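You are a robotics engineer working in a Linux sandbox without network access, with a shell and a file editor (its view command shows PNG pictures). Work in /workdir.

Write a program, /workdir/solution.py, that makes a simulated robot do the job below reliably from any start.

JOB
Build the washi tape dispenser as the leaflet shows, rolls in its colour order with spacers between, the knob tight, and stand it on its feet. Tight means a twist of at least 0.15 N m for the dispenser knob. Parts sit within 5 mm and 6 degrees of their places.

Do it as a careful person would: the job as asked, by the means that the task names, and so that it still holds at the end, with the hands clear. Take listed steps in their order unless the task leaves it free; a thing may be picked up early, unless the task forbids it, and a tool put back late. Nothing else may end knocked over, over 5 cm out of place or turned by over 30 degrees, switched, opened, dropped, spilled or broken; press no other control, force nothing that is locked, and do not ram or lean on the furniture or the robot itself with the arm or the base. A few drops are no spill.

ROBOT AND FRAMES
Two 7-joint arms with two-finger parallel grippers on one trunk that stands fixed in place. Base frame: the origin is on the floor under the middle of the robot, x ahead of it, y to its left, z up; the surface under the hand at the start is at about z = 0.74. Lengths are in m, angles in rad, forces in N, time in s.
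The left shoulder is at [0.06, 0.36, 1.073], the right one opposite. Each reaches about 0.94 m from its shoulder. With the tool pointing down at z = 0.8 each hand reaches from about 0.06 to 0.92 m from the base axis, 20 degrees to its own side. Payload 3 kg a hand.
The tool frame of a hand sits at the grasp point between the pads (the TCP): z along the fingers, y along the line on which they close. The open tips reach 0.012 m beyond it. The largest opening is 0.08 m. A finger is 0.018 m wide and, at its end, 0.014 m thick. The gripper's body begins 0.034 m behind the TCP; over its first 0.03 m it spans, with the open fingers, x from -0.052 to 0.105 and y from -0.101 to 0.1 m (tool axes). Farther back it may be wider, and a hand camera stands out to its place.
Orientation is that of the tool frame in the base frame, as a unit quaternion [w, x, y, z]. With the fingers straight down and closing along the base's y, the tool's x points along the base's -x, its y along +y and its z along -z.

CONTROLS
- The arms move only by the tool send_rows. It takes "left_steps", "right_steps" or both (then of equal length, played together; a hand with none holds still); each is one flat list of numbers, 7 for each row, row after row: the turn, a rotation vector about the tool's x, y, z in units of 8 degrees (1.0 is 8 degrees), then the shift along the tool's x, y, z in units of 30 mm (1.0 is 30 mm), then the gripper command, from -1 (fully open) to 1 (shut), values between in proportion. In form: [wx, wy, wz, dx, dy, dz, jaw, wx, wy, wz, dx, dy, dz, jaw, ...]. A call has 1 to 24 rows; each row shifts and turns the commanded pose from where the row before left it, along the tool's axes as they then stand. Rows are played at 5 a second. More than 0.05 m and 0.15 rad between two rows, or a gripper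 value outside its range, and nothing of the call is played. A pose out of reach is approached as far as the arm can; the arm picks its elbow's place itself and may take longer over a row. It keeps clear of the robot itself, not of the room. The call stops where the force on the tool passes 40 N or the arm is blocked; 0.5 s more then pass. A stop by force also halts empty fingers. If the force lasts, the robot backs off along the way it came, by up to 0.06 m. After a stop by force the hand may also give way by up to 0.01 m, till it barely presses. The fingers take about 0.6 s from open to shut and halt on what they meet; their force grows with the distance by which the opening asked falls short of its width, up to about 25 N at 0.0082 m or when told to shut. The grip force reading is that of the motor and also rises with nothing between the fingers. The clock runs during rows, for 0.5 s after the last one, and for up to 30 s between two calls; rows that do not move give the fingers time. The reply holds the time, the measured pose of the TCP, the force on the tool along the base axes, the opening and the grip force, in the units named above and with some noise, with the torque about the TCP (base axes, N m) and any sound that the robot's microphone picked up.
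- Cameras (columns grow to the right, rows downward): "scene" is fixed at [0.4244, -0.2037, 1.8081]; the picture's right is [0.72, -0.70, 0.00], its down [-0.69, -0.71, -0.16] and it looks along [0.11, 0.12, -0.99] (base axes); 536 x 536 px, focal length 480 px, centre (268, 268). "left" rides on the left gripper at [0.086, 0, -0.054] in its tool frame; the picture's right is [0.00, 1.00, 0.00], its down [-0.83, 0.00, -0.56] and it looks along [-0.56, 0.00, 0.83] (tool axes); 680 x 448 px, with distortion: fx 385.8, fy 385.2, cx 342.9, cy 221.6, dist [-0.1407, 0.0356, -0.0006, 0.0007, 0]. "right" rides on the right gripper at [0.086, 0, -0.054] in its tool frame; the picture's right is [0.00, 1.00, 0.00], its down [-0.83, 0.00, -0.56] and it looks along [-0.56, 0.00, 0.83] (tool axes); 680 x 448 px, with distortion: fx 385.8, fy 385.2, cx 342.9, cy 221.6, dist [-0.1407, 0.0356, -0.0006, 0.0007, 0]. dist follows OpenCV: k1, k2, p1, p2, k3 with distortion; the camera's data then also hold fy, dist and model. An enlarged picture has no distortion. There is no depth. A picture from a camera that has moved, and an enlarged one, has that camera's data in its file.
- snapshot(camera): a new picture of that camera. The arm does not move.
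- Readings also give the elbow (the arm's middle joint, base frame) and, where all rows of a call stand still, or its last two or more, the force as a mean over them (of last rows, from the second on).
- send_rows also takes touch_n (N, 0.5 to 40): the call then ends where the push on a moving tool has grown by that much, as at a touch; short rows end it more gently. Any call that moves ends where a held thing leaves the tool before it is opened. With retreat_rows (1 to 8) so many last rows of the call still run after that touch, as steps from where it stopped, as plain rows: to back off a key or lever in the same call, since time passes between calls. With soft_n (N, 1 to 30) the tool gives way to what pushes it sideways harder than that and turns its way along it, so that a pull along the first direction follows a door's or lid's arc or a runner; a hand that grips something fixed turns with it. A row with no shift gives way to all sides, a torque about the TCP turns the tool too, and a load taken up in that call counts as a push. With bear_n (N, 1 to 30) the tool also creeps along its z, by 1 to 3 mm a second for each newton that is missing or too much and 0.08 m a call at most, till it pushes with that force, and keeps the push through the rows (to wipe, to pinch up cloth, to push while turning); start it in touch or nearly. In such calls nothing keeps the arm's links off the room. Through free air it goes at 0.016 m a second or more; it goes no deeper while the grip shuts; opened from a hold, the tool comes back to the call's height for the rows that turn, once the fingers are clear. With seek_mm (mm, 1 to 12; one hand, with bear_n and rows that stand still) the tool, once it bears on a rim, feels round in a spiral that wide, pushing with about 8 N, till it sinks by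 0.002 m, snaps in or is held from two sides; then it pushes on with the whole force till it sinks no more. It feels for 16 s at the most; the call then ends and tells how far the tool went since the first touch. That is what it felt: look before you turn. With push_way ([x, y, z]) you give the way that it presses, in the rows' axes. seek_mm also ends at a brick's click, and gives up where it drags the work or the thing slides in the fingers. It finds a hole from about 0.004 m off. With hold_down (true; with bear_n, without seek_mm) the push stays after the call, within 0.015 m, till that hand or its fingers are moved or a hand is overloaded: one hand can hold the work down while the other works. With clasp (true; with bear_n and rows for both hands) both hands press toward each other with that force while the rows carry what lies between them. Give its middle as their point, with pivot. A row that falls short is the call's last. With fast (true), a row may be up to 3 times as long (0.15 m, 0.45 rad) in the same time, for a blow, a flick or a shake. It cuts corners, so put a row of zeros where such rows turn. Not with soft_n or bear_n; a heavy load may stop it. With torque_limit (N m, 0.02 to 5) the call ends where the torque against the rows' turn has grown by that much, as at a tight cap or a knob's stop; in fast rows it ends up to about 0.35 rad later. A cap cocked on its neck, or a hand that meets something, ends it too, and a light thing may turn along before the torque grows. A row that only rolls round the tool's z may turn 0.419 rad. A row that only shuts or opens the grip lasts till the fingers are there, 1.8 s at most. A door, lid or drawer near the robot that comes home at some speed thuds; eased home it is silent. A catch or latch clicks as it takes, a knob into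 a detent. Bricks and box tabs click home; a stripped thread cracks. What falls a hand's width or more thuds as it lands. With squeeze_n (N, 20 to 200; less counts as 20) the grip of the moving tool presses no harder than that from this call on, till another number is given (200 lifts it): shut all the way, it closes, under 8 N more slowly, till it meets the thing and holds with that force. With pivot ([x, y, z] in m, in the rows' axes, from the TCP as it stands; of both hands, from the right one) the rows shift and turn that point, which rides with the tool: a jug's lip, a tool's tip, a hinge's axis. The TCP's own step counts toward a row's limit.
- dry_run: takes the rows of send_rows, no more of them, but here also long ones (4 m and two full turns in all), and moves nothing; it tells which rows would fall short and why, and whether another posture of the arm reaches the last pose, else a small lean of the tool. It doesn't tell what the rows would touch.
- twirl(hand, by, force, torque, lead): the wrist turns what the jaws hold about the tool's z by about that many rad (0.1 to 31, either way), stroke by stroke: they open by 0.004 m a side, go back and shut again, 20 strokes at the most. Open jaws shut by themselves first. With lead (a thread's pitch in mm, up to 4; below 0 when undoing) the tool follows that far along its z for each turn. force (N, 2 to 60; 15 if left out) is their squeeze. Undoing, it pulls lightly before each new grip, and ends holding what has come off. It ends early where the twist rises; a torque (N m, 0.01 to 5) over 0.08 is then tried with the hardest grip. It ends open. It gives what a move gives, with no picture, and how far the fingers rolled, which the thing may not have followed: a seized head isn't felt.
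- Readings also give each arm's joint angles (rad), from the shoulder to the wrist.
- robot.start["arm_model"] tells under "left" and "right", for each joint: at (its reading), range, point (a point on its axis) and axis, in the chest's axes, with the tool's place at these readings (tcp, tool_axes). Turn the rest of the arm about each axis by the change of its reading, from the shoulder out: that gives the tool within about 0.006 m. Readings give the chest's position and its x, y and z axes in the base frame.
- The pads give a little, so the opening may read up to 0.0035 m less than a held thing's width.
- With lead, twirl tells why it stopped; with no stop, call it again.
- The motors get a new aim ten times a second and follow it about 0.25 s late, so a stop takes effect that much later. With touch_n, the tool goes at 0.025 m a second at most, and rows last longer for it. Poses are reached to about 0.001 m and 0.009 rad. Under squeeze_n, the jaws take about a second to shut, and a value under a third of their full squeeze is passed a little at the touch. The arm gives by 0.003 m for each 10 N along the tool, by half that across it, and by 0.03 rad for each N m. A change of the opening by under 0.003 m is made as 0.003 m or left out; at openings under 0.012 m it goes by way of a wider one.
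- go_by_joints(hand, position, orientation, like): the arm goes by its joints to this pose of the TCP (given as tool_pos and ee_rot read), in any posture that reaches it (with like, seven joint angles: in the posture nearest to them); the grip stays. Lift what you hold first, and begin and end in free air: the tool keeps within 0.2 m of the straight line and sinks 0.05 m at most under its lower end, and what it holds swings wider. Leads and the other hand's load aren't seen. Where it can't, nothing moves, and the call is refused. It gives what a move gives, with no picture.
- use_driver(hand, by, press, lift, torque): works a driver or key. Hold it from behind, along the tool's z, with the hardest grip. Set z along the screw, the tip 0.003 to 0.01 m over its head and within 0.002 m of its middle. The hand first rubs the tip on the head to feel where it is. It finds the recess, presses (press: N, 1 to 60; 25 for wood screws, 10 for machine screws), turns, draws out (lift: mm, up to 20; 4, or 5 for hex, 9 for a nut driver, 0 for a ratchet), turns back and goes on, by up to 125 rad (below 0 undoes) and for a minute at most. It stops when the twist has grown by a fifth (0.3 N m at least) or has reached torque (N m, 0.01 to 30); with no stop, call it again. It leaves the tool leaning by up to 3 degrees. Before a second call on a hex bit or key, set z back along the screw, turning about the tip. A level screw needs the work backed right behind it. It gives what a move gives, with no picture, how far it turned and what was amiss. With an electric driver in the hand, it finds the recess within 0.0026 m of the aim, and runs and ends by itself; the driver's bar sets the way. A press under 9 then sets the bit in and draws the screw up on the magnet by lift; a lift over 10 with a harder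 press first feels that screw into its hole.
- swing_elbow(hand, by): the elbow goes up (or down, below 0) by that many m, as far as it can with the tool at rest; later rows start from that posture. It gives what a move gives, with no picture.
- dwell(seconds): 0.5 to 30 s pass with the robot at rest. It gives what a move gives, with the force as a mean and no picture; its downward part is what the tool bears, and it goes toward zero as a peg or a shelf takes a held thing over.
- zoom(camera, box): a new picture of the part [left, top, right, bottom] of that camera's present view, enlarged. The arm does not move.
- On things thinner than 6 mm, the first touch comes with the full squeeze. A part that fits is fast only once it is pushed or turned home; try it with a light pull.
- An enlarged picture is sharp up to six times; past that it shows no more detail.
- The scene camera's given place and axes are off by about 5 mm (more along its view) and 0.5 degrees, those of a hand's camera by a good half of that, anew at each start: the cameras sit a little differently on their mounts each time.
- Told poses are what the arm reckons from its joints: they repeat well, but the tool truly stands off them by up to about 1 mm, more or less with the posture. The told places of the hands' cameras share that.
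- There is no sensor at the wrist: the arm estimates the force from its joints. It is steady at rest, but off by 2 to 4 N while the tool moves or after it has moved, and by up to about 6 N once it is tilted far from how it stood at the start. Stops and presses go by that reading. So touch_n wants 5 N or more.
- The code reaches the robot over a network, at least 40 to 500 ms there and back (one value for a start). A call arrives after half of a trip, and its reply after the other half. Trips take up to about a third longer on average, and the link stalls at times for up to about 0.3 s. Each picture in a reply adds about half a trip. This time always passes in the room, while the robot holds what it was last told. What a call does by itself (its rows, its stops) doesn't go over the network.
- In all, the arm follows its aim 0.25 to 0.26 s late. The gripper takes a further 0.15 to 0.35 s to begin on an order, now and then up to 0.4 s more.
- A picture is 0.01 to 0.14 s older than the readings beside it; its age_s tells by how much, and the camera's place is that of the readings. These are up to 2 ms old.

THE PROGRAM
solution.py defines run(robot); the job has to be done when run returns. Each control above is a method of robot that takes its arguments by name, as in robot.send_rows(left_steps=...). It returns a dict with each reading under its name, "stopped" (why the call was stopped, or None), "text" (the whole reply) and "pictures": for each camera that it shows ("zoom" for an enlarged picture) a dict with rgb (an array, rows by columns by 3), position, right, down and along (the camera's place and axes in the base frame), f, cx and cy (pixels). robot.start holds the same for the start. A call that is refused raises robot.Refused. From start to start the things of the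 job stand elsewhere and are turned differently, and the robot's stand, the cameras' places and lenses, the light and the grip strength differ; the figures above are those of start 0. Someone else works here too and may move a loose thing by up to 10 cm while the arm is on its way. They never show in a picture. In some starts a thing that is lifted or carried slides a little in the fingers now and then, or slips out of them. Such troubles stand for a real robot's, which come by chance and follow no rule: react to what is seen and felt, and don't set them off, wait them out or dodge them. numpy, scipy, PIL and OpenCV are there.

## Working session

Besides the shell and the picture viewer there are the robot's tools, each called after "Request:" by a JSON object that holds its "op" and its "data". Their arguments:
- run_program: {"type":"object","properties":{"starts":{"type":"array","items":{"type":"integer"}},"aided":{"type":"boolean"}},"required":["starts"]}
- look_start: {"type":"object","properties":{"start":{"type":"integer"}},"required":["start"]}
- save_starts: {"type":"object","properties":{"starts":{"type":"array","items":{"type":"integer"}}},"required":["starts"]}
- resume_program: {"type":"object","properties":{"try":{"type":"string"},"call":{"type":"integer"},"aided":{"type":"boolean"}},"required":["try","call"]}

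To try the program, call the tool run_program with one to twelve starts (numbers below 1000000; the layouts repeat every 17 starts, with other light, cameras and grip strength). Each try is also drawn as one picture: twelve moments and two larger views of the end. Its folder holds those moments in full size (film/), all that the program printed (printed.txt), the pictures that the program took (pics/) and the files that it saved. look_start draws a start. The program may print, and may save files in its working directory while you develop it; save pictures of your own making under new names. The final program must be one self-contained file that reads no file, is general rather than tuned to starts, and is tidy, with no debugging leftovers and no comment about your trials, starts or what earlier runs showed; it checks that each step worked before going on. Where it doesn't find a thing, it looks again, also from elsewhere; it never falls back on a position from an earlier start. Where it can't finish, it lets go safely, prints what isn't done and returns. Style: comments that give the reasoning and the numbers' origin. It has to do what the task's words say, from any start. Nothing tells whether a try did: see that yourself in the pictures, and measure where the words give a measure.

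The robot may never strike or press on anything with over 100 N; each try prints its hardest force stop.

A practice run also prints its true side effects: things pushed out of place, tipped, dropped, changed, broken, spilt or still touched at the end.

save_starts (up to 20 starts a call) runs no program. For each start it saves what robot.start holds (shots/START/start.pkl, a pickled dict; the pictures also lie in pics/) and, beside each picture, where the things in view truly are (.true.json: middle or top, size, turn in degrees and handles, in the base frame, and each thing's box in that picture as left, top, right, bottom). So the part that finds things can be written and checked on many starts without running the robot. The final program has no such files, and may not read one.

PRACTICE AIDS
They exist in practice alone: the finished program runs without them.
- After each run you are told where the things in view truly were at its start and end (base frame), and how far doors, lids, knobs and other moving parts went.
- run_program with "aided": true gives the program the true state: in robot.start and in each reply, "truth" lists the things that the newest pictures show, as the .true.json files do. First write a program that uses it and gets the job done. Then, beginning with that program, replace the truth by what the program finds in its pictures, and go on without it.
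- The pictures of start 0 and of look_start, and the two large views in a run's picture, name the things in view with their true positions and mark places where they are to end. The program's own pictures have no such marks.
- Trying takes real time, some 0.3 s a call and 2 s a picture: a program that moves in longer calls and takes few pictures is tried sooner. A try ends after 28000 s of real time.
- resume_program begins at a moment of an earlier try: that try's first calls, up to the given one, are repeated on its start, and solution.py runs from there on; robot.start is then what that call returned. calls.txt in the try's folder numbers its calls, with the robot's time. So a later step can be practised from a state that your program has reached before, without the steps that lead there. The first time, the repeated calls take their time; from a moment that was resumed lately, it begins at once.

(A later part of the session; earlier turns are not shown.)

```bash
cd /workdir && wc -l src/*.py && cat mk.sh
```

```text
  127 src/a_geometry.py
  194 src/b_shapes.py
  289 src/c_vision.py
  236 src/d_arm.py
  776 src/e_job.py
   90 src/z_dev.py
 1712 total
#!/bin/bash
# mk.sh final | mk.sh [try call]
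cd /workdir
if [ "$1" = final ]; then cat src/[a-y]_*.py > solution.py
else cat src/[a-z]_*.py > solution.py; [ -n "$1" ] && echo "REPLAY = ('$1', $2)" >> solution.py; fi
python -c "import ast;ast.parse(open('solution.py').read())" && wc -l solution.py
```

```bash
cd /workdir && cat src/e_job.py | sed -n 1,420p
```

```text
# --------------------------------------------------------------------------------------- job

ATTEMPTS = 8  # at each step
KNOB_WIDTH = 30 * MM
SIDE_TOP = 125 * MM  # over the table, where the tightened knob rests


class Part:
    """A loose part. seat (in the axle's frame), grip and width are in mm."""

    def __init__(self, name, shape, seat, grip, width, tray, perch):
        self.name, self.shape, self.seat = name, shape, frame(np.array(seat) * MM)
        self.grip, self.width = np.array(grip) * MM, width * MM
        self.tray, self.perch = tray, perch  # whose tray it starts on, how high over the table
        self.pose = None  # where it was last seen lying
        self.lost_at = None

    @property
    def is_ring(self):
        return self.shape not in (RAIL, SIDE, KNOB)

    @property
    def resting_shape(self):
        return RAIL_IN_BLOCK if self.shape is RAIL else self.shape


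def leaflet_steps():
    """The parts in the order in which they go on. Grip points keep the fingertips 1.5 to 5.5 mm
    above a part's underside, except on the thin spacers, which lie on pedestals."""
    parts = []
    for index, colour in enumerate(COLOUR_ORDER):
        if index:
            parts.append(Part(f"spacer {index}", SPACER, (0, 0, 6 + 18 * index), (0, 0, 7.5), 49.5,
                              "right", PEDESTAL))
        parts.append(Part(f"{colour} roll", ROLLS[colour], (0, 0, 9 + 18 * index), (0, 0, 17.5),
                          43.4, "left", TRAY_FLOOR))
    return parts + [Part("rail", RAIL, (*RAIL_HOLE, 1), (0, 0, 108), 13, "left", 8 * MM),
                    Part("side", SIDE, (0, 0, 116), (-9, -2, 13.5), 56, "right", PEDESTAL),
                    Part("knob", KNOB, (0, 0, 131), (0, 0, 15), 30, "left", TRAY_FLOOR)]


def box_distance(points, low, high):
    return np.linalg.norm(np.maximum(np.maximum(low - points, points - high), 0), axis=1).min()


def clearances(tool, gap, obstacles):
    """Least distances from the obstacle points to the open fingers and to the gripper's body."""
    points = apply(inverse(tool), obstacles) / MM
    points[:, 1] = abs(points[:, 1])
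    half = gap / 2 / MM
    fingers = min(box_distance(points, [-11, half, -6], [11, half + 15, 12]),
                  box_distance(points, [-13, half, -34], [13, half + 35, -6]))
    return fingers * MM, box_distance(points, [-52, 0, -250], [105, 101, -34]) * MM


class Job:
    def __init__(self, robot):
        self.left, self.right = Arm(robot, "left"), Arm(robot, "right")
        self.arms = (self.left, self.right)
        self.parts, self.fitted = leaflet_steps(), []
        self.trays = {}  # pose of each arm's tray
        self.stands = []  # pedestals and the rail's block: tray, shape, pose on the tray
        self.site = (self.left.tool[:3, 3] + self.right.tool[:3, 3]) / 2  # where to build
        self.front = None  # how near to the robot the table surely comes
        self.axle = None  # the axle's pose as last seen
        self.tray_drawn = False
        self.todo = [("find the parts", self.survey),
                     ("set the axle between the trays", self.place_axle),
                     *((f"fit the {p.name}", functools.partial(self.fit, p)) for p in self.parts),
                     ("tighten the knob", self.tighten),
                     ("stand the dispenser on its feet", self.stand)]

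    def build(self):
        attempts = 0
        while self.todo:
            name, step = self.todo[0]
            try:
                step()
                self.todo, attempts = self.todo[1:], 0
            except Retry as trouble:
                attempts += 1
                if attempts == ATTEMPTS:
                    raise Failure(str(trouble)) from trouble
                print(f"Trying again to {name}: {trouble}.")
                self.withdraw()

    def withdraw(self):
        """Raises both hands. They keep a loose part, and let go of anything else."""
        for arm in self.arms:
            if arm.gap == 0 and arm.part is None:
                arm.open(arm.opening + 0.014)
            arm.rise()

    def finish(self):
        """Leaves both hands empty and well away from the work."""
        self.withdraw()
        for arm in self.arms:
            with contextlib.suppress(Retry):
                if arm.part is not None:
                    self.put_back(arm)
                self.park(arm)

    # Sharing the table between the arms

    def park(self, arm):
        """Raises the arm over the outer half of its tray, out of the other one's way."""
        if (arm.tool[1, 3] - self.site[1]) * arm.outward < 0.33 or arm.tool[2, 3] < CLEAR - 0.01:
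            place = np.array([self.site[0] - 0.03, self.site[1] + 0.35 * arm.outward, CLEAR + 0.02])
            arm.travel(arm.leaning(place, arm.azimuth(place)))

    def other(self, arm):
        return self.right if arm is self.left else self.left

    def use(self, arm):
        self.park(self.other(arm))
        return arm

    def arm_for(self, point):
        """The arm on whose side of the site a point lies, unless only the other reaches it."""
        return self.use(min(self.arms, key=lambda arm: 0.1 * (self.site - point)[1] * arm.outward
                            + max(span(point, arm.shoulder), 0.76)))

    # What lies where

    def ground(self, point):
        """Height of the table or the tray's floor under a point."""
        inside = any(abs(apply(inverse(tray), point)[:2]).max() < TRAY_HALF
                     for tray in self.trays.values())
        return TABLE + TRAY_FLOOR * inside

    def loose(self, but=None):
        return [part for part in self.parts
                if part is not but and part not in self.fitted and part.pose is not None]

    def obstacles(self, but):
        things = [(part.shape, part.pose) for part in self.loose(but)]
        things += [(shape, self.trays[tray] @ pose) for tray, shape, pose in self.stands]
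        things += [(TRAY_RIM, tray) for tray in self.trays.values()]
        if self.axle is not None:
            things += [(AXLE, self.axle)] + [(p.shape, self.axle @ p.seat) for p in self.fitted]
        return np.vstack([apply(pose, shape.cloud) for shape, pose in things])

    def seated(self, but=None):
        """The solids of the fitted parts, in the axle's frame."""
        return [solid for part in self.fitted if part.shape is not but
                for solid in shifted(part.shape.solids, part.seat[:3, 3])]

    def dispenser(self):
        """The axle's shape with what is on it. The spacers hardly show against the cloth."""
        if not self.fitted:
            return AXLE
        spacers = [solid for solid in self.seated() if solid.colour == SPACER.colour]
        return Shape(AXLE.solids + self.seated(but=SPACER), spacers)

    def survey(self):
        """Calibrates each camera on the rings of its arm's tray, and notes what lies there."""
        middles = [self.find_rings(arm) for arm in self.arms]
        self.site, self.stands = np.mean(middles, axis=0), []
        for arm, middle in zip(self.arms, middles):
            self.calibrate(self.use(arm), middle)
            self.survey_tray(arm, middle)
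        corners = lattice([TRAY_HALF, TRAY_HALF, 0], TRAY_HALF)
        self.front = np.mean([apply(tray, corners)[:, 0].min() for tray in self.trays.values()])
        self.site = self.choose_site()

    def own_parts(self, arm, rings_only=False):
        return [part for part in self.parts
                if part.tray == arm.side and (part.is_ring or not rings_only)]

    def spot_parts(self, view, parts, centre, radius):
        """Notes the poses of the parts that the view shows on their perches, and returns these."""
        for shape in dict.fromkeys(part.resting_shape for part in parts):
            alike = [part for part in parts if part.resting_shape is shape]
            guess = upright([centre[0], centre[1], TABLE + alike[0].perch])
            poses = [pose for pose, _ in find(view, shape, guess, radius, 3 + len(alike))]
            # Of like parts the one nearest to the site is taken first.
            poses = sorted(poses[:len(alike)], key=lambda pose: span(pose[:3, 3], self.site))
            for part, pose in itertools.zip_longest(alike, poses):
                part.pose = pose
        return [part for part in parts if part.pose is not None]

    def find_rings(self, arm):
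        """The middle of the rings on an arm's tray, from the start picture or from further ones."""
        def views():
            yield arm.first_view
            for x, y in ((0.68, 0.3), (0.55, 0.3), (0.8, 0.3), (0.68, 0.5), (0.68, 0.1)):
                self.use(arm).travel(arm.looking_at(np.array([x, y * arm.outward, TABLE]), 0.45, 0))
                yield arm.look()

        for view in views():
            centre = apply(view.camera, [0, 0, 0.4])
            rings = self.spot_parts(view, self.own_parts(arm, rings_only=True), centre, 0.4)
            if len(rings) >= 2:
                return np.mean([ring.pose[:3, 3] for ring in rings], axis=0)
        raise Failure(f"the {arm.side} tray was not found")

    def overviews(self, arm, middle):
        """Aimed beyond the middle of the rings, these views take in the tray's far row as well."""
        for distance in (0.4, 0.46, 0.34):
            arm.travel(arm.looking_at(middle + [0.05, 0, 0], distance, 0))
            yield arm.look()

    def calibrate(self, arm, middle):
        """Turning the hand shows the camera's offset across the tool, rolling it the offset along
        the tool, and a near view tells its offset from its angle."""
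        for view in self.overviews(arm, middle):
            rings = self.spot_parts(view, self.own_parts(arm, rings_only=True), middle, 0.2)
            if len(rings) >= 4:
                break
        else:
            raise Retry(f"too few rings show on the {arm.side} tray")
        middles = np.array([apply(ring.pose, ring.shape.middle) for ring in rings])
        centre = middles.mean(0)
        poses = [arm.looking_at(centre, 0.3, arm.azimuth(centre) + turn * DEG, roll * DEG)
                 for turn, roll in ((80, 0), (15, 22), (-15, -22), (-80, 0))]
        # The near view is taken over the nearest rings, well away from the upright rail.
        nearest = middles[middles[:, 0] < middles[:, 0].min() + 0.05].mean(0)
        poses.append(arm.looking_at(nearest + [0.025, 0, 0], 0.18, 0))
        views = [view]
        for pose in poses:
            arm.travel(pose)
            views.append(arm.look())
        sightings = []
        for view, (index, ring) in itertools.product(views, enumerate(rings)):
            fit, quality = locate_resting(view, ring.shape, ring.pose, 14 * MM, rise=3 * MM)
            if quality > GOOD_FIT and view.outline(ring.shape, fit)[2] > 0.95:
                seen = apply(inverse(view.camera) @ fit, ring.shape.middle)
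                sightings.append((index, view.tool, seen))
        if len(sightings) < 10 or arm.calibrate(sightings, middles) > 0.6 * MM:
            raise Retry(f"the {arm.side} camera could not be calibrated")

    def survey_tray(self, arm, middle):
        parts, tray = self.own_parts(arm), None
        for view in self.overviews(arm, middle):
            found = self.spot_parts(view, parts, middle, 0.2)
            if len(found) >= 3:
                tray = find_tray(view, np.mean([part.pose[:3, 3] for part in found], axis=0))
            if tray is not None and len(found) == len(parts):
                break
        if tray is None:
            raise Retry(f"the {arm.side} tray's rim does not show")
        self.trays[arm.side] = tray
        for part in found:
            if part.shape in STANDS:
                place = inverse(tray) @ standing(part.pose)
                self.stands.append((arm.side, STANDS[part.shape], place))

    def tray_distance(self, points):
        return np.min([np.linalg.norm(np.maximum(abs(apply(inverse(tray), points)[..., :2])
                                                 - TRAY_HALF, 0), axis=-1)
                       for tray in self.trays.values()], axis=0)

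    def choose_site(self):
        """A place between the trays that both hands reach upright, well back from the edge."""
        middle = np.mean([tray[:3, 3] for tray in self.trays.values()], axis=0)
        places = middle + lattice([0.1, 0.06, 0], 5 * MM)
        reach = np.max([np.linalg.norm((places - arm.shoulder)[:, :2], axis=1)
                        for arm in self.arms], axis=0)
        depth = places[:, 0] - self.front
        # The base plate reaches 65 mm from the axle.
        cost = (np.maximum(reach, 0.72) + 0.2 * abs(depth - 0.14)
                + 0.2 * abs(places[:, 1] - middle[1]) + 5 * np.maximum(0.075 - depth, 0)
                + 5 * np.maximum(0.085 - self.tray_distance(places), 0))
        return places[cost.argmin()]

    # Looking again

    def lookouts(self, around):
        """Yields views from above: of a place, of its surroundings, then of the whole table."""
        near = around + np.array([(0, 0, 0), (-0.12, 0, 0), (0.12, 0, 0), (0, 0.2, 0), (0, -0.2, 0)])
        wide = self.site + [0.03, 0, 0] + lattice([0.15, 0.5, 0], 0.25)
        for spot in [*near, *sorted(wide, key=lambda spot: span(spot, around))]:
            spot = np.array([spot[0], spot[1], TABLE])
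            arm = self.arm_for(spot)
            pose = arm.looking_at(spot, 0.34, arm.azimuth(spot))
            if arm.can_take(pose):
                arm.travel(pose)
                yield arm.look(), spot

    def spot(self, view, part, centre, radius):
        """The part's pose in a view, on its perch or on the ground, or None."""
        taken = [other.pose[:3, 3] for other in self.loose(but=part) if other.shape is part.shape]
        taken += [] if self.axle is None else [self.axle[:3, 3]]
        fits = []
        for height in {part.perch, TRAY_FLOOR, 0}:
            guess = upright([centre[0], centre[1], TABLE + height])
            for pose, quality in find(view, part.resting_shape, guess, radius, 4 + len(taken)):
                if ((self.ground(pose[:3, 3]) > TABLE) == (height > 0)
                        and all(span(pose[:3, 3], place) > 0.03 for place in taken)):
                    fits.append((pose, quality))
        return max(fits, key=lambda fit: fit[1])[0] if fits else None

    def hunt(self, part):
        around = self.trays[part.tray][:3, 3] if part.lost_at is None else part.lost_at
        for view, spot in self.lookouts(around):
            part.pose = self.spot(view, part, spot, 0.22)
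            if part.pose is not None:
                return
        raise Failure(f"the {part.name} was not found")

    def lose(self, part, place, why):
        part.pose, part.lost_at = None, place.copy()
        raise Retry(why)

    def see_axle(self, view, reach=8 * MM):
        """Measures the axle in a view, also if it has been moved. Returns whether it was seen."""
        shape = self.dispenser()
        pose, quality = locate_resting(view, shape, self.axle, reach, 25 * DEG)
        if quality < GOOD_FIT:
            return False
        self.axle = standing(pose)
        return True

    def hunt_axle(self):
        shape = self.dispenser()
        for view, spot in self.lookouts(self.site if self.axle is None else self.axle[:3, 3]):
            fits = find(view, shape, upright(spot), 0.2)
            if fits:
                self.axle = standing(fits[0][0])
                return
        raise Failure("the axle was not found standing")

    def inspect_axle(self, arm, heading):
        """Measures the axle from close above; if it is not there, finds it and starts over."""
        over = self.axle[:3, 3] + UP * 0.2 + 0.01 * level(heading)
        arm.travel(arm.leaning(over, heading))
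        if not self.see_axle(arm.look(), 14 * MM):
            self.hunt_axle()
            raise Retry("the axle has moved")

    # Picking up and putting down

    def grasp_pose(self, arm, part, heading, lift=0.0):
        tool = arm.leaning(apply(part.pose, part.grip) + UP * lift, heading)
        # On bare ground the fingertips stay 1 mm clear of it.
        corners = apply(tool, lattice([9 * MM, part.width / 2 + 0.02, 0], 1) + UP * FINGERTIP)
        return raised(tool, max(0, self.ground(tool[:3, 3]) + MM - corners[:, 2].min()))

    def plan_grasp(self, arm, part):
        """The heading, extra height and opening that leave the hand most room."""
        azimuth = arm.azimuth(part.pose[:3, 3])
        if part.shape is SIDE:  # only its foot and the edge opposite are parallel
            headings = [(bearing(part.pose[:3, 0]), 0), (bearing(-part.pose[:3, 0]), 4 * MM)]
        else:
            headings = [(azimuth + turn, abs(turn) * MM) for turn in np.arange(-110, 111, 10) * DEG]
        obstacles, options = self.obstacles(but=part), []
        lifts = (0, 5 * MM) if part.shape.solids[0].high > 10 * MM else (0,)
        for (heading, cost), lift, play in itertools.product(headings, lifts, (16 * MM, 8 * MM)):
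            tool = self.grasp_pose(arm, part, heading, lift)
            if arm.can_take(tool):
                fingers, body = clearances(tool, part.width + play, obstacles)
                room = 2 * min(fingers, 3 * MM) + 0.7 * min(body, 15 * MM) + 0.2 * play
                sideways = abs(tool[2, 1]) * 0.05  # one pad higher than the other
                options.append((room - cost - 0.5 * lift - sideways, heading, lift, part.width + play))
        if not options:
            raise Failure(f"the {part.name} is out of reach")
        return max(options)[1:]

    def fetch(self, part):
        """Picks the part up and returns the arm that holds it."""
        for _ in range(6):
            if part.pose is None:
                self.hunt(part)
            arm = self.arm_for(part.pose[:3, 3])
            if part.shape is SIDE:
                self.draw_tray(arm, part)
            heading, lift, arm.gap = self.plan_grasp(arm, part)
            arm.travel(raised(self.grasp_pose(arm, part, heading, lift), 0.06))
            view, expected = arm.look(), part.pose
            part.pose, quality = locate_resting(view, part.resting_shape, expected, 12 * MM, rise=MM)
            if quality < GOOD_FIT:
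                part.lost_at = expected[:3, 3]
                part.pose = self.spot(view, part, expected[:3, 3], 0.12)
            elif span(part.pose[:3, 3], expected[:3, 3]) < 12 * MM:
                break
        else:
            raise Retry("the part does not stay where it is seen")
        if part.shape is SIDE:
            heading += wrap(bearing(part.pose[:3, 0]) - bearing(expected[:3, 0]))
        grasp = self.grasp_pose(arm, part, heading, lift)
        top = apply(part.pose, part.shape.cloud)[:, 2].max()
        arm.move(raised(grasp, top + FINGERTIP + 6 * MM - grasp[2, 3]))
        if not arm.feel(grasp, 5 * MM):
            raise Retry("the fingers met something on the way down")
        if not arm.close(part.width):
            raise Retry("the fingers missed the part")
        arm.part, arm.held = part, inverse(arm.tool) @ part.pose
        arm.held[1, 3] -= apply(arm.held, part.grip)[1]  # the fingers have centred it
        return arm

    def draw_tray(self, arm, part):
        """Draws the side's tray nearer by an empty pedestal if the hand could only reach the side
        leaning, with one pad above its edge. By 36 mm at most: the tray may not end 50 mm off."""
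        spare = arm.spare_reach(frame(apply(part.pose, part.grip), pointing_down(0)))
        tray, azimuth = self.trays[part.tray], arm.azimuth(part.pose[:3, 3])
        pedestals = [(tray @ pose)[:3, 3] for side, _, pose in self.stands if side == part.tray]
        if spare > 4 * MM or self.tray_drawn or self.ground(part.pose[:3, 3]) == TABLE:
            return
        pedestal = min(pedestals, key=lambda place: span(place, arm.shoulder))
        # Closing along the tray's diagonal, the fingers pass between the neighbouring pedestals.
        heading = bearing(tray[:3, 0]) + 45 * DEG
        grasp = frame(pedestal + UP * (TRAY_FLOOR + 2 * MM + FINGERTIP), pointing_down(heading))
        arm.gap = 0.056
        arm.travel(raised(grasp, 0.025))
        if not arm.feel(grasp, 5 * MM) or not arm.close(0.04):
            raise Retry("the fingers missed the tray's pedestal")
        shift = frame(-level(azimuth) * min(14 * MM - spare, 36 * MM))
        self.tray_drawn = True
        arm.feel(shift @ grasp)
        arm.open(0.056)
        shift = frame((arm.tool - grasp)[:3, 3] * [1, 1, 0])
        self.trays[part.tray], part.pose = shift @ tray, shift @ part.pose

    def put_back(self, arm):
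        """Returns the held part to where it was taken from."""
        back = arm.part.pose @ inverse(arm.held)
        arm.travel(raised(back, 0.035))
        arm.correct(raised(back, 0.035), back[:3, 3], 0.5 * MM)
        arm.feel(back)
        arm.open(arm.opening + 0.012)
```

```bash
cd /workdir && cat src/e_job.py | sed -n 420,776p
```

```text
        arm.open(arm.opening + 0.012)
        arm.rise()

    def check_held(self, arm):
        if not arm.grips(arm.part.width):
            part, arm.part = arm.part, None
            self.lose(part, arm.tool[:3, 3], "the part has slipped out of the fingers")

    def measure_held(self, arm, view=None):
        """Finds the part in the fingers. It can slide along the pads and swing between them."""
        self.check_held(arm)
        part = arm.part
        view = view or arm.look(apply(arm.tool @ arm.held, part.shape.cloud))
        spin = 0 if part.shape.round else 1.5 * DEG
        spread = [2 * MM, 0.5 * MM, 1.5 * MM, 1.5 * DEG, 4 * DEG, spin]
        reaches = [[4 * MM, 0, 4 * MM, 0, 5 * DEG, 0], [15 * MM, 0, 15 * MM, 0, 35 * DEG, 0]]
        pose, quality = locate(view, part.shape, view.tool @ arm.held, reaches, spread, view.tool)
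        if quality < GOOD_FIT:
            self.put_back(arm)
            raise Retry("the part cannot be made out in the fingers")
        arm.held = inverse(view.tool) @ pose
        return view

    # Setting the axle between the trays

    def site_yaw(self):
        """Rail toward the robot: both hands can then look along the plate, and the left one can
        tip the dispenser sideways, where its wrist has most room."""
        return self.left.azimuth(self.site) + 25 * DEG

    def well_placed(self, turn=25 * DEG):
        return (span(self.axle[:3, 3], self.site) < 0.02
                and abs(wrap(bearing(self.axle[:3, 0]) - self.site_yaw())) < turn)

    def place_axle(self, tolerance=25 * DEG):
        if self.axle is None:
            self.hunt_axle()
        if self.well_placed(tolerance):
            return
        place = self.axle[:3, 3]
        arm = min(self.arms, key=lambda arm: span(place, arm.shoulder))
        arm = self.use(self.left if self.fitted and span(place, self.left.shoulder) < 0.78 else arm)
        turn = wrap(self.site_yaw() - bearing(self.axle[:3, 0]))
        # A leaning hand keeps its camera behind it; an upright one shares the turn out evenly.
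        heading = arm.azimuth(place) - 0.5 * turn
        self.inspect_axle(arm, heading)
        place, turn = self.axle[:3, 3], wrap(self.site_yaw() - bearing(self.axle[:3, 0]))
        height, width = self.axle_grip()
        grasp = arm.leaning(place + UP * height, heading)
        arm.gap = width + 0.02
        arm.move(raised(grasp, AXLE_HEIGHT + 0.03 - height))
        if not arm.feel(grasp, 5 * MM) or not arm.close(width):
            raise Retry("the fingers missed the axle")
        # Carried just clear of the cloth and the trays' rims, it stays upright should it slip.
        way = np.linspace(place, self.site, 8)
        lift = 16 * MM if self.tray_distance(way).min() < 0.068 else 3 * MM
        poses = [frame((self.site - place) * share) @ turned(grasp, place, UP * turn * share)
                 for share in np.linspace(0, 1, 2 + int(abs(turn) / (100 * DEG)))]
        carried = arm.move(*(raised(pose, lift) for pose in poses), step=0.015)
        if carried:
            arm.feel(poses[-1])
        self.axle = standing(arm.tool @ inverse(grasp) @ self.axle)
        arm.open(width + 0.02)
        self.inspect_axle(arm, arm.azimuth(self.axle[:3, 3]))
        if not self.well_placed(tolerance):
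            raise Retry("the axle is not yet in its place")

    def axle_grip(self):
        """Height and width of the best hold on the axle as far as it is built."""
        shapes = [part.shape for part in self.fitted]
        if KNOB in shapes:
            return 142.5 * MM, KNOB_WIDTH
        if SIDE in shapes:
            return 139 * MM, 6 * MM  # the stud
        if len(shapes) > 8:
            return 129.5 * MM, 12 * MM  # the neck
        return 109 * MM, 28.6 * MM  # the column, with the stud 7 mm short of the palm

    # Fitting a part

    def fit(self, part):
        arm = next((arm for arm in self.arms if arm.part is part), None)
        if arm is None:
            # A part lost over the axle may have fallen into place.
            if part.pose is None and part.lost_at is not None:
                over_axle = span(part.lost_at, self.axle[:3, 3]) < 0.08
                if over_axle and self.is_seated(self.arm_for(self.axle[:3, 3]), part):
                    return
            if part.shape is not KNOB:  # until then, side and rail lie loose
                self.place_axle()
            arm = self.fetch(part)
        self.check_held(arm)
        if part.is_ring:
            self.thread(arm)
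        else:
            {RAIL: self.insert_rail, SIDE: self.lay_side, KNOB: self.start_knob}[part.shape](arm)
        arm.open(part.width + 0.014)
        if not self.is_seated(arm, part):
            self.lose(part, self.axle[:3, 3], "the part is not in its seat")

    def is_seated(self, arm, part):
        """Looks whether the part sits in its place, and if so counts it as fitted."""
        shape = part.shape.behind(shifted(AXLE.solids + self.seated(), -part.seat[:3, 3]))
        tilt, turn = 2 * DEG * (part.shape is RAIL), 2 * DEG * (part.shape is SIDE)
        facing = arm.azimuth(self.axle[:3, 3]) if part.is_ring else bearing(self.axle[:3, 0])
        self.fitted.append(part)
        for heading in (facing, facing - 50 * DEG, facing + 50 * DEG):
            arm.travel(arm.leaning(self.axle[:3, 3] + UP * 0.195 - 0.02 * level(heading), heading))
            view = arm.look(apply(self.axle, AXLE.cloud))
            if heading != facing:  # perhaps the part is on, but the axle has been nudged
                self.see_axle(view)
            seat = self.axle @ part.seat
            pose, quality = locate(view, shape, seat, [[2 * MM, 2 * MM, 4 * MM, tilt, tilt, turn]],
                                   [MM, MM, 2 * MM, DEG, DEG, turn / 2])
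            error = apply(pose, shape.middle) - apply(seat, shape.middle)
            # Seen from above, a height is much less certain than a place.
            if quality > GOOD_FIT and np.linalg.norm(error / [3, 3, 6]) < MM:
                return True
        self.fitted.pop()
        return False

    def tool_for(self, arm, seat, heading):
        """The tool pose that holds the part at this pose; round parts may be turned any way."""
        if arm.part.shape.round:
            axes = pointing_down(heading)
            axis = axes @ arm.held[:3, 2]
            axes = rotation_by(turn_onto(axis * np.sign(axis[2]), UP)) @ axes
            middle = arm.part.shape.middle
            return frame(apply(seat, middle) - axes @ apply(arm.held, middle), axes)
        return seat @ inverse(arm.held)

    def present(self, arm, heading, height, advance=0.0):
        """Carries the part to a height over its seat and a little beyond it, so that the camera
        sees past it, and measures the axle from there. Returns the view."""
        for _ in range(3):
            over = frame(UP * height + advance * level(heading)) @ self.axle @ arm.part.seat
            goal = self.tool_for(arm, over, heading)
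            if not arm.can_take(goal):
                break
            arm.travel(goal)
            before = self.axle
            view = self.measure_held(arm, arm.look())
            view.blockers.append((arm.part.shape.solids, view.tool @ arm.held))
            if self.see_axle(view):
                return view
            fits = find(view, self.dispenser(), before, 0.12)
            if not fits:
                break
            self.axle = standing(fits[0][0])
        self.put_back(arm)
        self.hunt_axle()
        raise Retry("the axle has moved")

    def close_up(self, arm, shape, pose, points=None):
        """A finer measure of a seat, from an enlarged picture of it or of these points of it."""
        view = arm.look(apply(pose, shape.cloud if points is None else points), 8 * MM)
        view.blockers.append((arm.part.shape.solids, view.tool @ arm.held))
        turn, tilt = DEG * (not shape.round), 0.3 * DEG * (shape is RAIL)
        pose, quality = locate(view, shape, pose, [[2 * MM, 2 * MM, 0, 0, 0, 2 * turn]],
                               [MM, MM, 0.3 * MM, tilt, tilt, turn])
        if quality < GOOD_FIT:
            raise Retry("the seat cannot be made out")
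        return pose

    def line_up(self, arm, seat, heading, height):
        """Holds the part at a height straight over the seat, as measured in the fingers there."""
        over = raised(seat, height)
        for _ in range(3):
            goal = self.tool_for(arm, over, heading)
            arm.move(goal, step=0.02)
            self.measure_held(arm)
            needed = self.tool_for(arm, over, heading)
            if np.linalg.norm(apply(needed @ inverse(goal), over[:3, 3]) - over[:3, 3]) < 3 * MM:
                break
        arm.move(needed)
        arm.correct(needed, over[:3, 3], 0.35 * MM)

    def lower(self, arm, depth, step=2 * MM):
        """Lowers the part until it touches. Returns how much of the depth is left."""
        bottom = arm.tool[2, 3] - depth
        arm.feel(raised(arm.aim, -depth), step)
        self.check_held(arm)
        return arm.tool[2, 3] - bottom

    def thread(self, arm):
        """Passes a ring over the axle as far as the palm allows; it slides the rest of the way."""
        part, heading = arm.part, arm.azimuth(self.axle[:3, 3])
        if part.shape is SPACER:  # white like the cloth, it only shows against a tray
            heading = bearing(self.trays[self.other(arm).side][:3, 3] - self.axle[:3, 3])
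        top = AXLE_HEIGHT - part.seat[2, 3]
        self.present(arm, heading, top + 0.035, 0.01)
        seat = self.axle @ part.seat
        # The stud may come within 3 mm of the palm, which begins 34 mm behind the grasp point.
        stud_depth = (arm.held[2, 3] + 31 * MM) / abs(arm.held[2, 2])
        above_shoulder, release = 119 * MM - part.seat[2, 3], max(top - stud_depth, MM)
        goal = self.tool_for(arm, raised(seat, above_shoulder), heading)
        arm.move(raised(goal, 0.025), goal, step=0.02)
        arm.correct(goal, goal[:3, 3], 0.8 * MM)
        if self.lower(arm, above_shoulder - release, 4 * MM) > 3 * MM:
            raise Retry("the ring caught on the axle's shoulder")

    def insert_rail(self, arm):
        part = arm.part
        heading = bearing(-self.axle[:3, :3] @ part.seat[:3, 3])  # rolls behind, not in the way
        self.present(arm, heading, AXLE_HEIGHT + 0.02)
        if not arm.feel(self.tool_for(arm, raised(self.axle @ part.seat, 0.03), heading), 5 * MM):
            raise Retry("the rail met something on the way down")
        self.measure_held(arm)
        self.axle = self.close_up(arm, Shape([BASE], self.seated() + [COLUMN]), self.axle)
        self.line_up(arm, self.axle @ part.seat, heading, 11 * MM)
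        if self.lower(arm, 11 * MM) > 3 * MM:
            raise Retry("the rail missed its hole")

    def lay_side(self, arm):
        part, rail = arm.part, self.fitted[-1]
        heading = heading_of(self.axle @ part.seat @ inverse(arm.held))
        self.present(arm, heading, 0.135, 0.008)  # the plate hides all that is nearer
        neck = self.close_up(arm, Shape(AXLE_TOP, self.seated()), self.axle)
        pose = self.close_up(arm, RAIL, self.axle @ rail.seat, RAIL.cloud[RAIL.cloud[:, 2] > 0.07])
        # Both holes share what the rail's top and the neck are off their nominal distance.
        ends = np.array([neck[:3, 3], apply(pose, [0, 0, 0.119])])
        yaw = bearing(ends[1] - ends[0]) - bearing(rail.seat[:3, 3])
        seat = upright([*ends.mean(0)[:2], TABLE], yaw) @ frame(-rail.seat[:3, 3] * [0.5, 0.5, 0])
        self.line_up(arm, seat @ part.seat, heading, 22 * MM)
        if self.lower(arm, 22 * MM) > 3 * MM:
            raise Retry("the side caught on the neck or the rail")

    def start_knob(self, arm):
        """Sets the knob on the stud, where its thread takes hold 4.5 mm down."""
        part, heading = arm.part, arm.azimuth(self.axle[:3, 3])
        self.present(arm, heading, 0.04, 0.03)
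        stud = self.close_up(arm, Shape(AXLE_TOP[3:], self.seated()), self.axle)
        self.line_up(arm, stud @ part.seat, heading, 7 * MM)
        if self.lower(arm, 8 * MM, 1.5 * MM) > 4 * MM:
            raise Retry("the knob missed the stud")

    # Tightening

    def tighten(self):
        """Screws the knob down in strokes, pressing so that the cloth holds the dispenser still.

        The cloth holds about 0.014 N m for each newton, and then lets the dispenser turn along.
        Under a light press that tells that the knob is home. When it happens under 14 to 20 N,
        the knob has taken 0.2 to 0.3 N m, and as it can never take much more, the thread is safe.
        The arm's own torque reading is too noisy for this.
        """
        self.place_axle(np.pi)
        arm = self.use(self.left)
        self.inspect_axle(arm, bearing(self.axle[:3, 0]))
        arm.gap = KNOB_WIDTH + 0.012
        grasp = self.turning_grasp(arm, heading_of(arm.aim))
        arm.move(raised(grasp, 0.025))
        if not arm.feel(grasp, 5 * MM):
            raise Retry("the fingers met something on the way down")
        for _ in range(12):  # the thread takes six turns, which are eight strokes
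            along, _ = self.stroke(arm, 11, 280 * DEG)
            if along > 30 * DEG:  # it creeps by up to 15 deg while the knob still runs
                along, press = self.stroke(arm, 20, 30 * DEG)
                if along > 6 * DEG and press >= 14:
                    self.fitted[-1].seat = frame(UP * SIDE_TOP)
                    return
        raise Retry("the knob does not come tight")

    def turning_grasp(self, arm, heading):
        """The fingertips stay 8 mm over the side, as they may slide down the knob when pressing."""
        return arm.leaning(self.axle[:3, 3] + UP * (SIDE_TOP + 8 * MM + FINGERTIP), heading)

    def stroke(self, arm, press, angle):
        """Grips the knob, presses (N) and turns it. Returns how far the dispenser turned along,
        and how hard the hand still pressed on the knob at the end."""
        def clear_of_side():  # fingertips on the side would drive that instead of the knob
            return arm.tool[2, 3] - FINGERTIP > TABLE + SIDE_TOP + 2 * MM

        # The stroke lies in the middle of the wrist's range.
        grasp = self.turning_grasp(arm, arm.azimuth(self.axle[:3, 3]) + angle / 2 - 40 * DEG)
        arm.play(arm.rows(arm.aim, grasp, 0.02, arm.spin_to(grasp)))
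        if not arm.close(KNOB_WIDTH, 200):
            raise Retry("the fingers missed the knob")
        idle = arm.push
        for _ in range(3):
            missing = press - (arm.push - idle)
            if missing > 2 and clear_of_side():  # arm and pads together give by 0.6 mm for 1 N
                arm.move(raised(arm.aim, -missing * 0.6 * MM), step=3 * MM)
        done = clear_of_side() and arm.play([np.r_[0, 0, 0, 0, 0, angle / 12]] * 12)
        press = arm.push - idle if done and clear_of_side() else 0
        arm.move(raised(arm.aim, grasp[2, 3] - arm.aim[2, 3]))
        arm.open(KNOB_WIDTH + 0.012)
        seat = self.fitted[-2].seat
        knob = shifted(KNOB.solids, self.fitted[-1].seat[:3, 3] - seat[:3, 3])
        side, quality = locate_resting(arm.look(), Shape(SIDE.solids, knob), self.axle @ seat,
                                       8 * MM, np.pi)
        if quality < GOOD_FIT:
            raise Retry("the side cannot be made out")
        before, self.axle = self.axle, standing(side)
        return abs(wrap(bearing(self.axle[:3, 0]) - bearing(before[:3, 0]))), press

    # Standing it up

    def stand(self):
        """Tips the dispenser over its base plate's foot edge, holding it by the knob.

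        The hand leans by 52 deg at first and by 38 deg the other way at the end, which keeps
        the palm off the table. Swivelling by 55 deg on the way keeps both ends within reach.
        """
        self.place_axle(12 * DEG)
        arm = self.use(self.left)
        self.inspect_axle(arm, bearing(self.axle[:3, 0]))
        heading = bearing(-self.axle[:3, 1])
        grasp = frame(self.axle[:3, 3] + UP * 143.5 * MM, pointing_down(heading, 52 * DEG))
        arm.gap = 0.05
        arm.travel(grasp @ frame([0, 0, -0.04]))
        if not arm.feel(grasp, 5 * MM) or not arm.close(KNOB_WIDTH, 200):
            raise Retry("the fingers missed the knob")
        held = inverse(grasp) @ self.axle
        end = np.array([max(self.site[0], self.front + 0.09), self.middle_of_gap(), TABLE])
        swivel = wrap(arm.azimuth(end) - 120 * DEG - heading)
        poses = [self.tipped(share, swivel, end) for share in np.linspace(0, 1, 25)]
        rows = [row for start, goal in zip(poses, poses[1:])
                for row in arm.rows(start @ inverse(held), goal @ inverse(held), 0.02)]
        arm.play(rows)
        arm.open(0.05)
        arm.move(arm.aim @ frame([0, 0, -0.05]))
        arm.rise()
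        if not self.is_standing(poses[-1]):
            self.hunt_axle()
            raise Retry("the dispenser has dropped back on its base plate")

    def middle_of_gap(self):
        places = self.site + lattice([0, 0.06, 0], 5 * MM)
        return places[self.tray_distance(places).argmax(), 1]

    def tipped(self, share, swivel, end):
        """The axle's pose part of the way over. The foot edge stays on the table and glides back
        once the weight has passed over it, so that the dispenser ends centred on the end point."""
        foot = apply(self.axle, [0, -FOOT, 0])
        pose = turned(self.axle, foot, self.axle[:3, 0] * share * np.pi / 2)
        pose = turned(pose, foot, UP * swivel * share)
        last_foot = end - 0.065 * level(bearing(-self.axle[:3, 1]) + swivel)
        return frame((last_foot - foot) * share ** 2) @ pose

    def is_standing(self, pose):
        shape = self.dispenser()
        for view, _ in itertools.islice(self.lookouts(apply(pose, UP * 0.07)), 3):
            _, quality = locate_resting(view, Shape(shape.solids, shape.covers, (0, 0, 70)), pose,
                                        0.03, 20 * DEG)
            if quality > GOOD_FIT:
                return True
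        return False


def run(robot):
    job = Job(robot)
    try:
        job.build()
    except (Failure, robot.Refused) as trouble:
        print(f"Stopped: {trouble}. Not done: {'; '.join(name for name, _ in job.todo)}.")
    job.finish()
```

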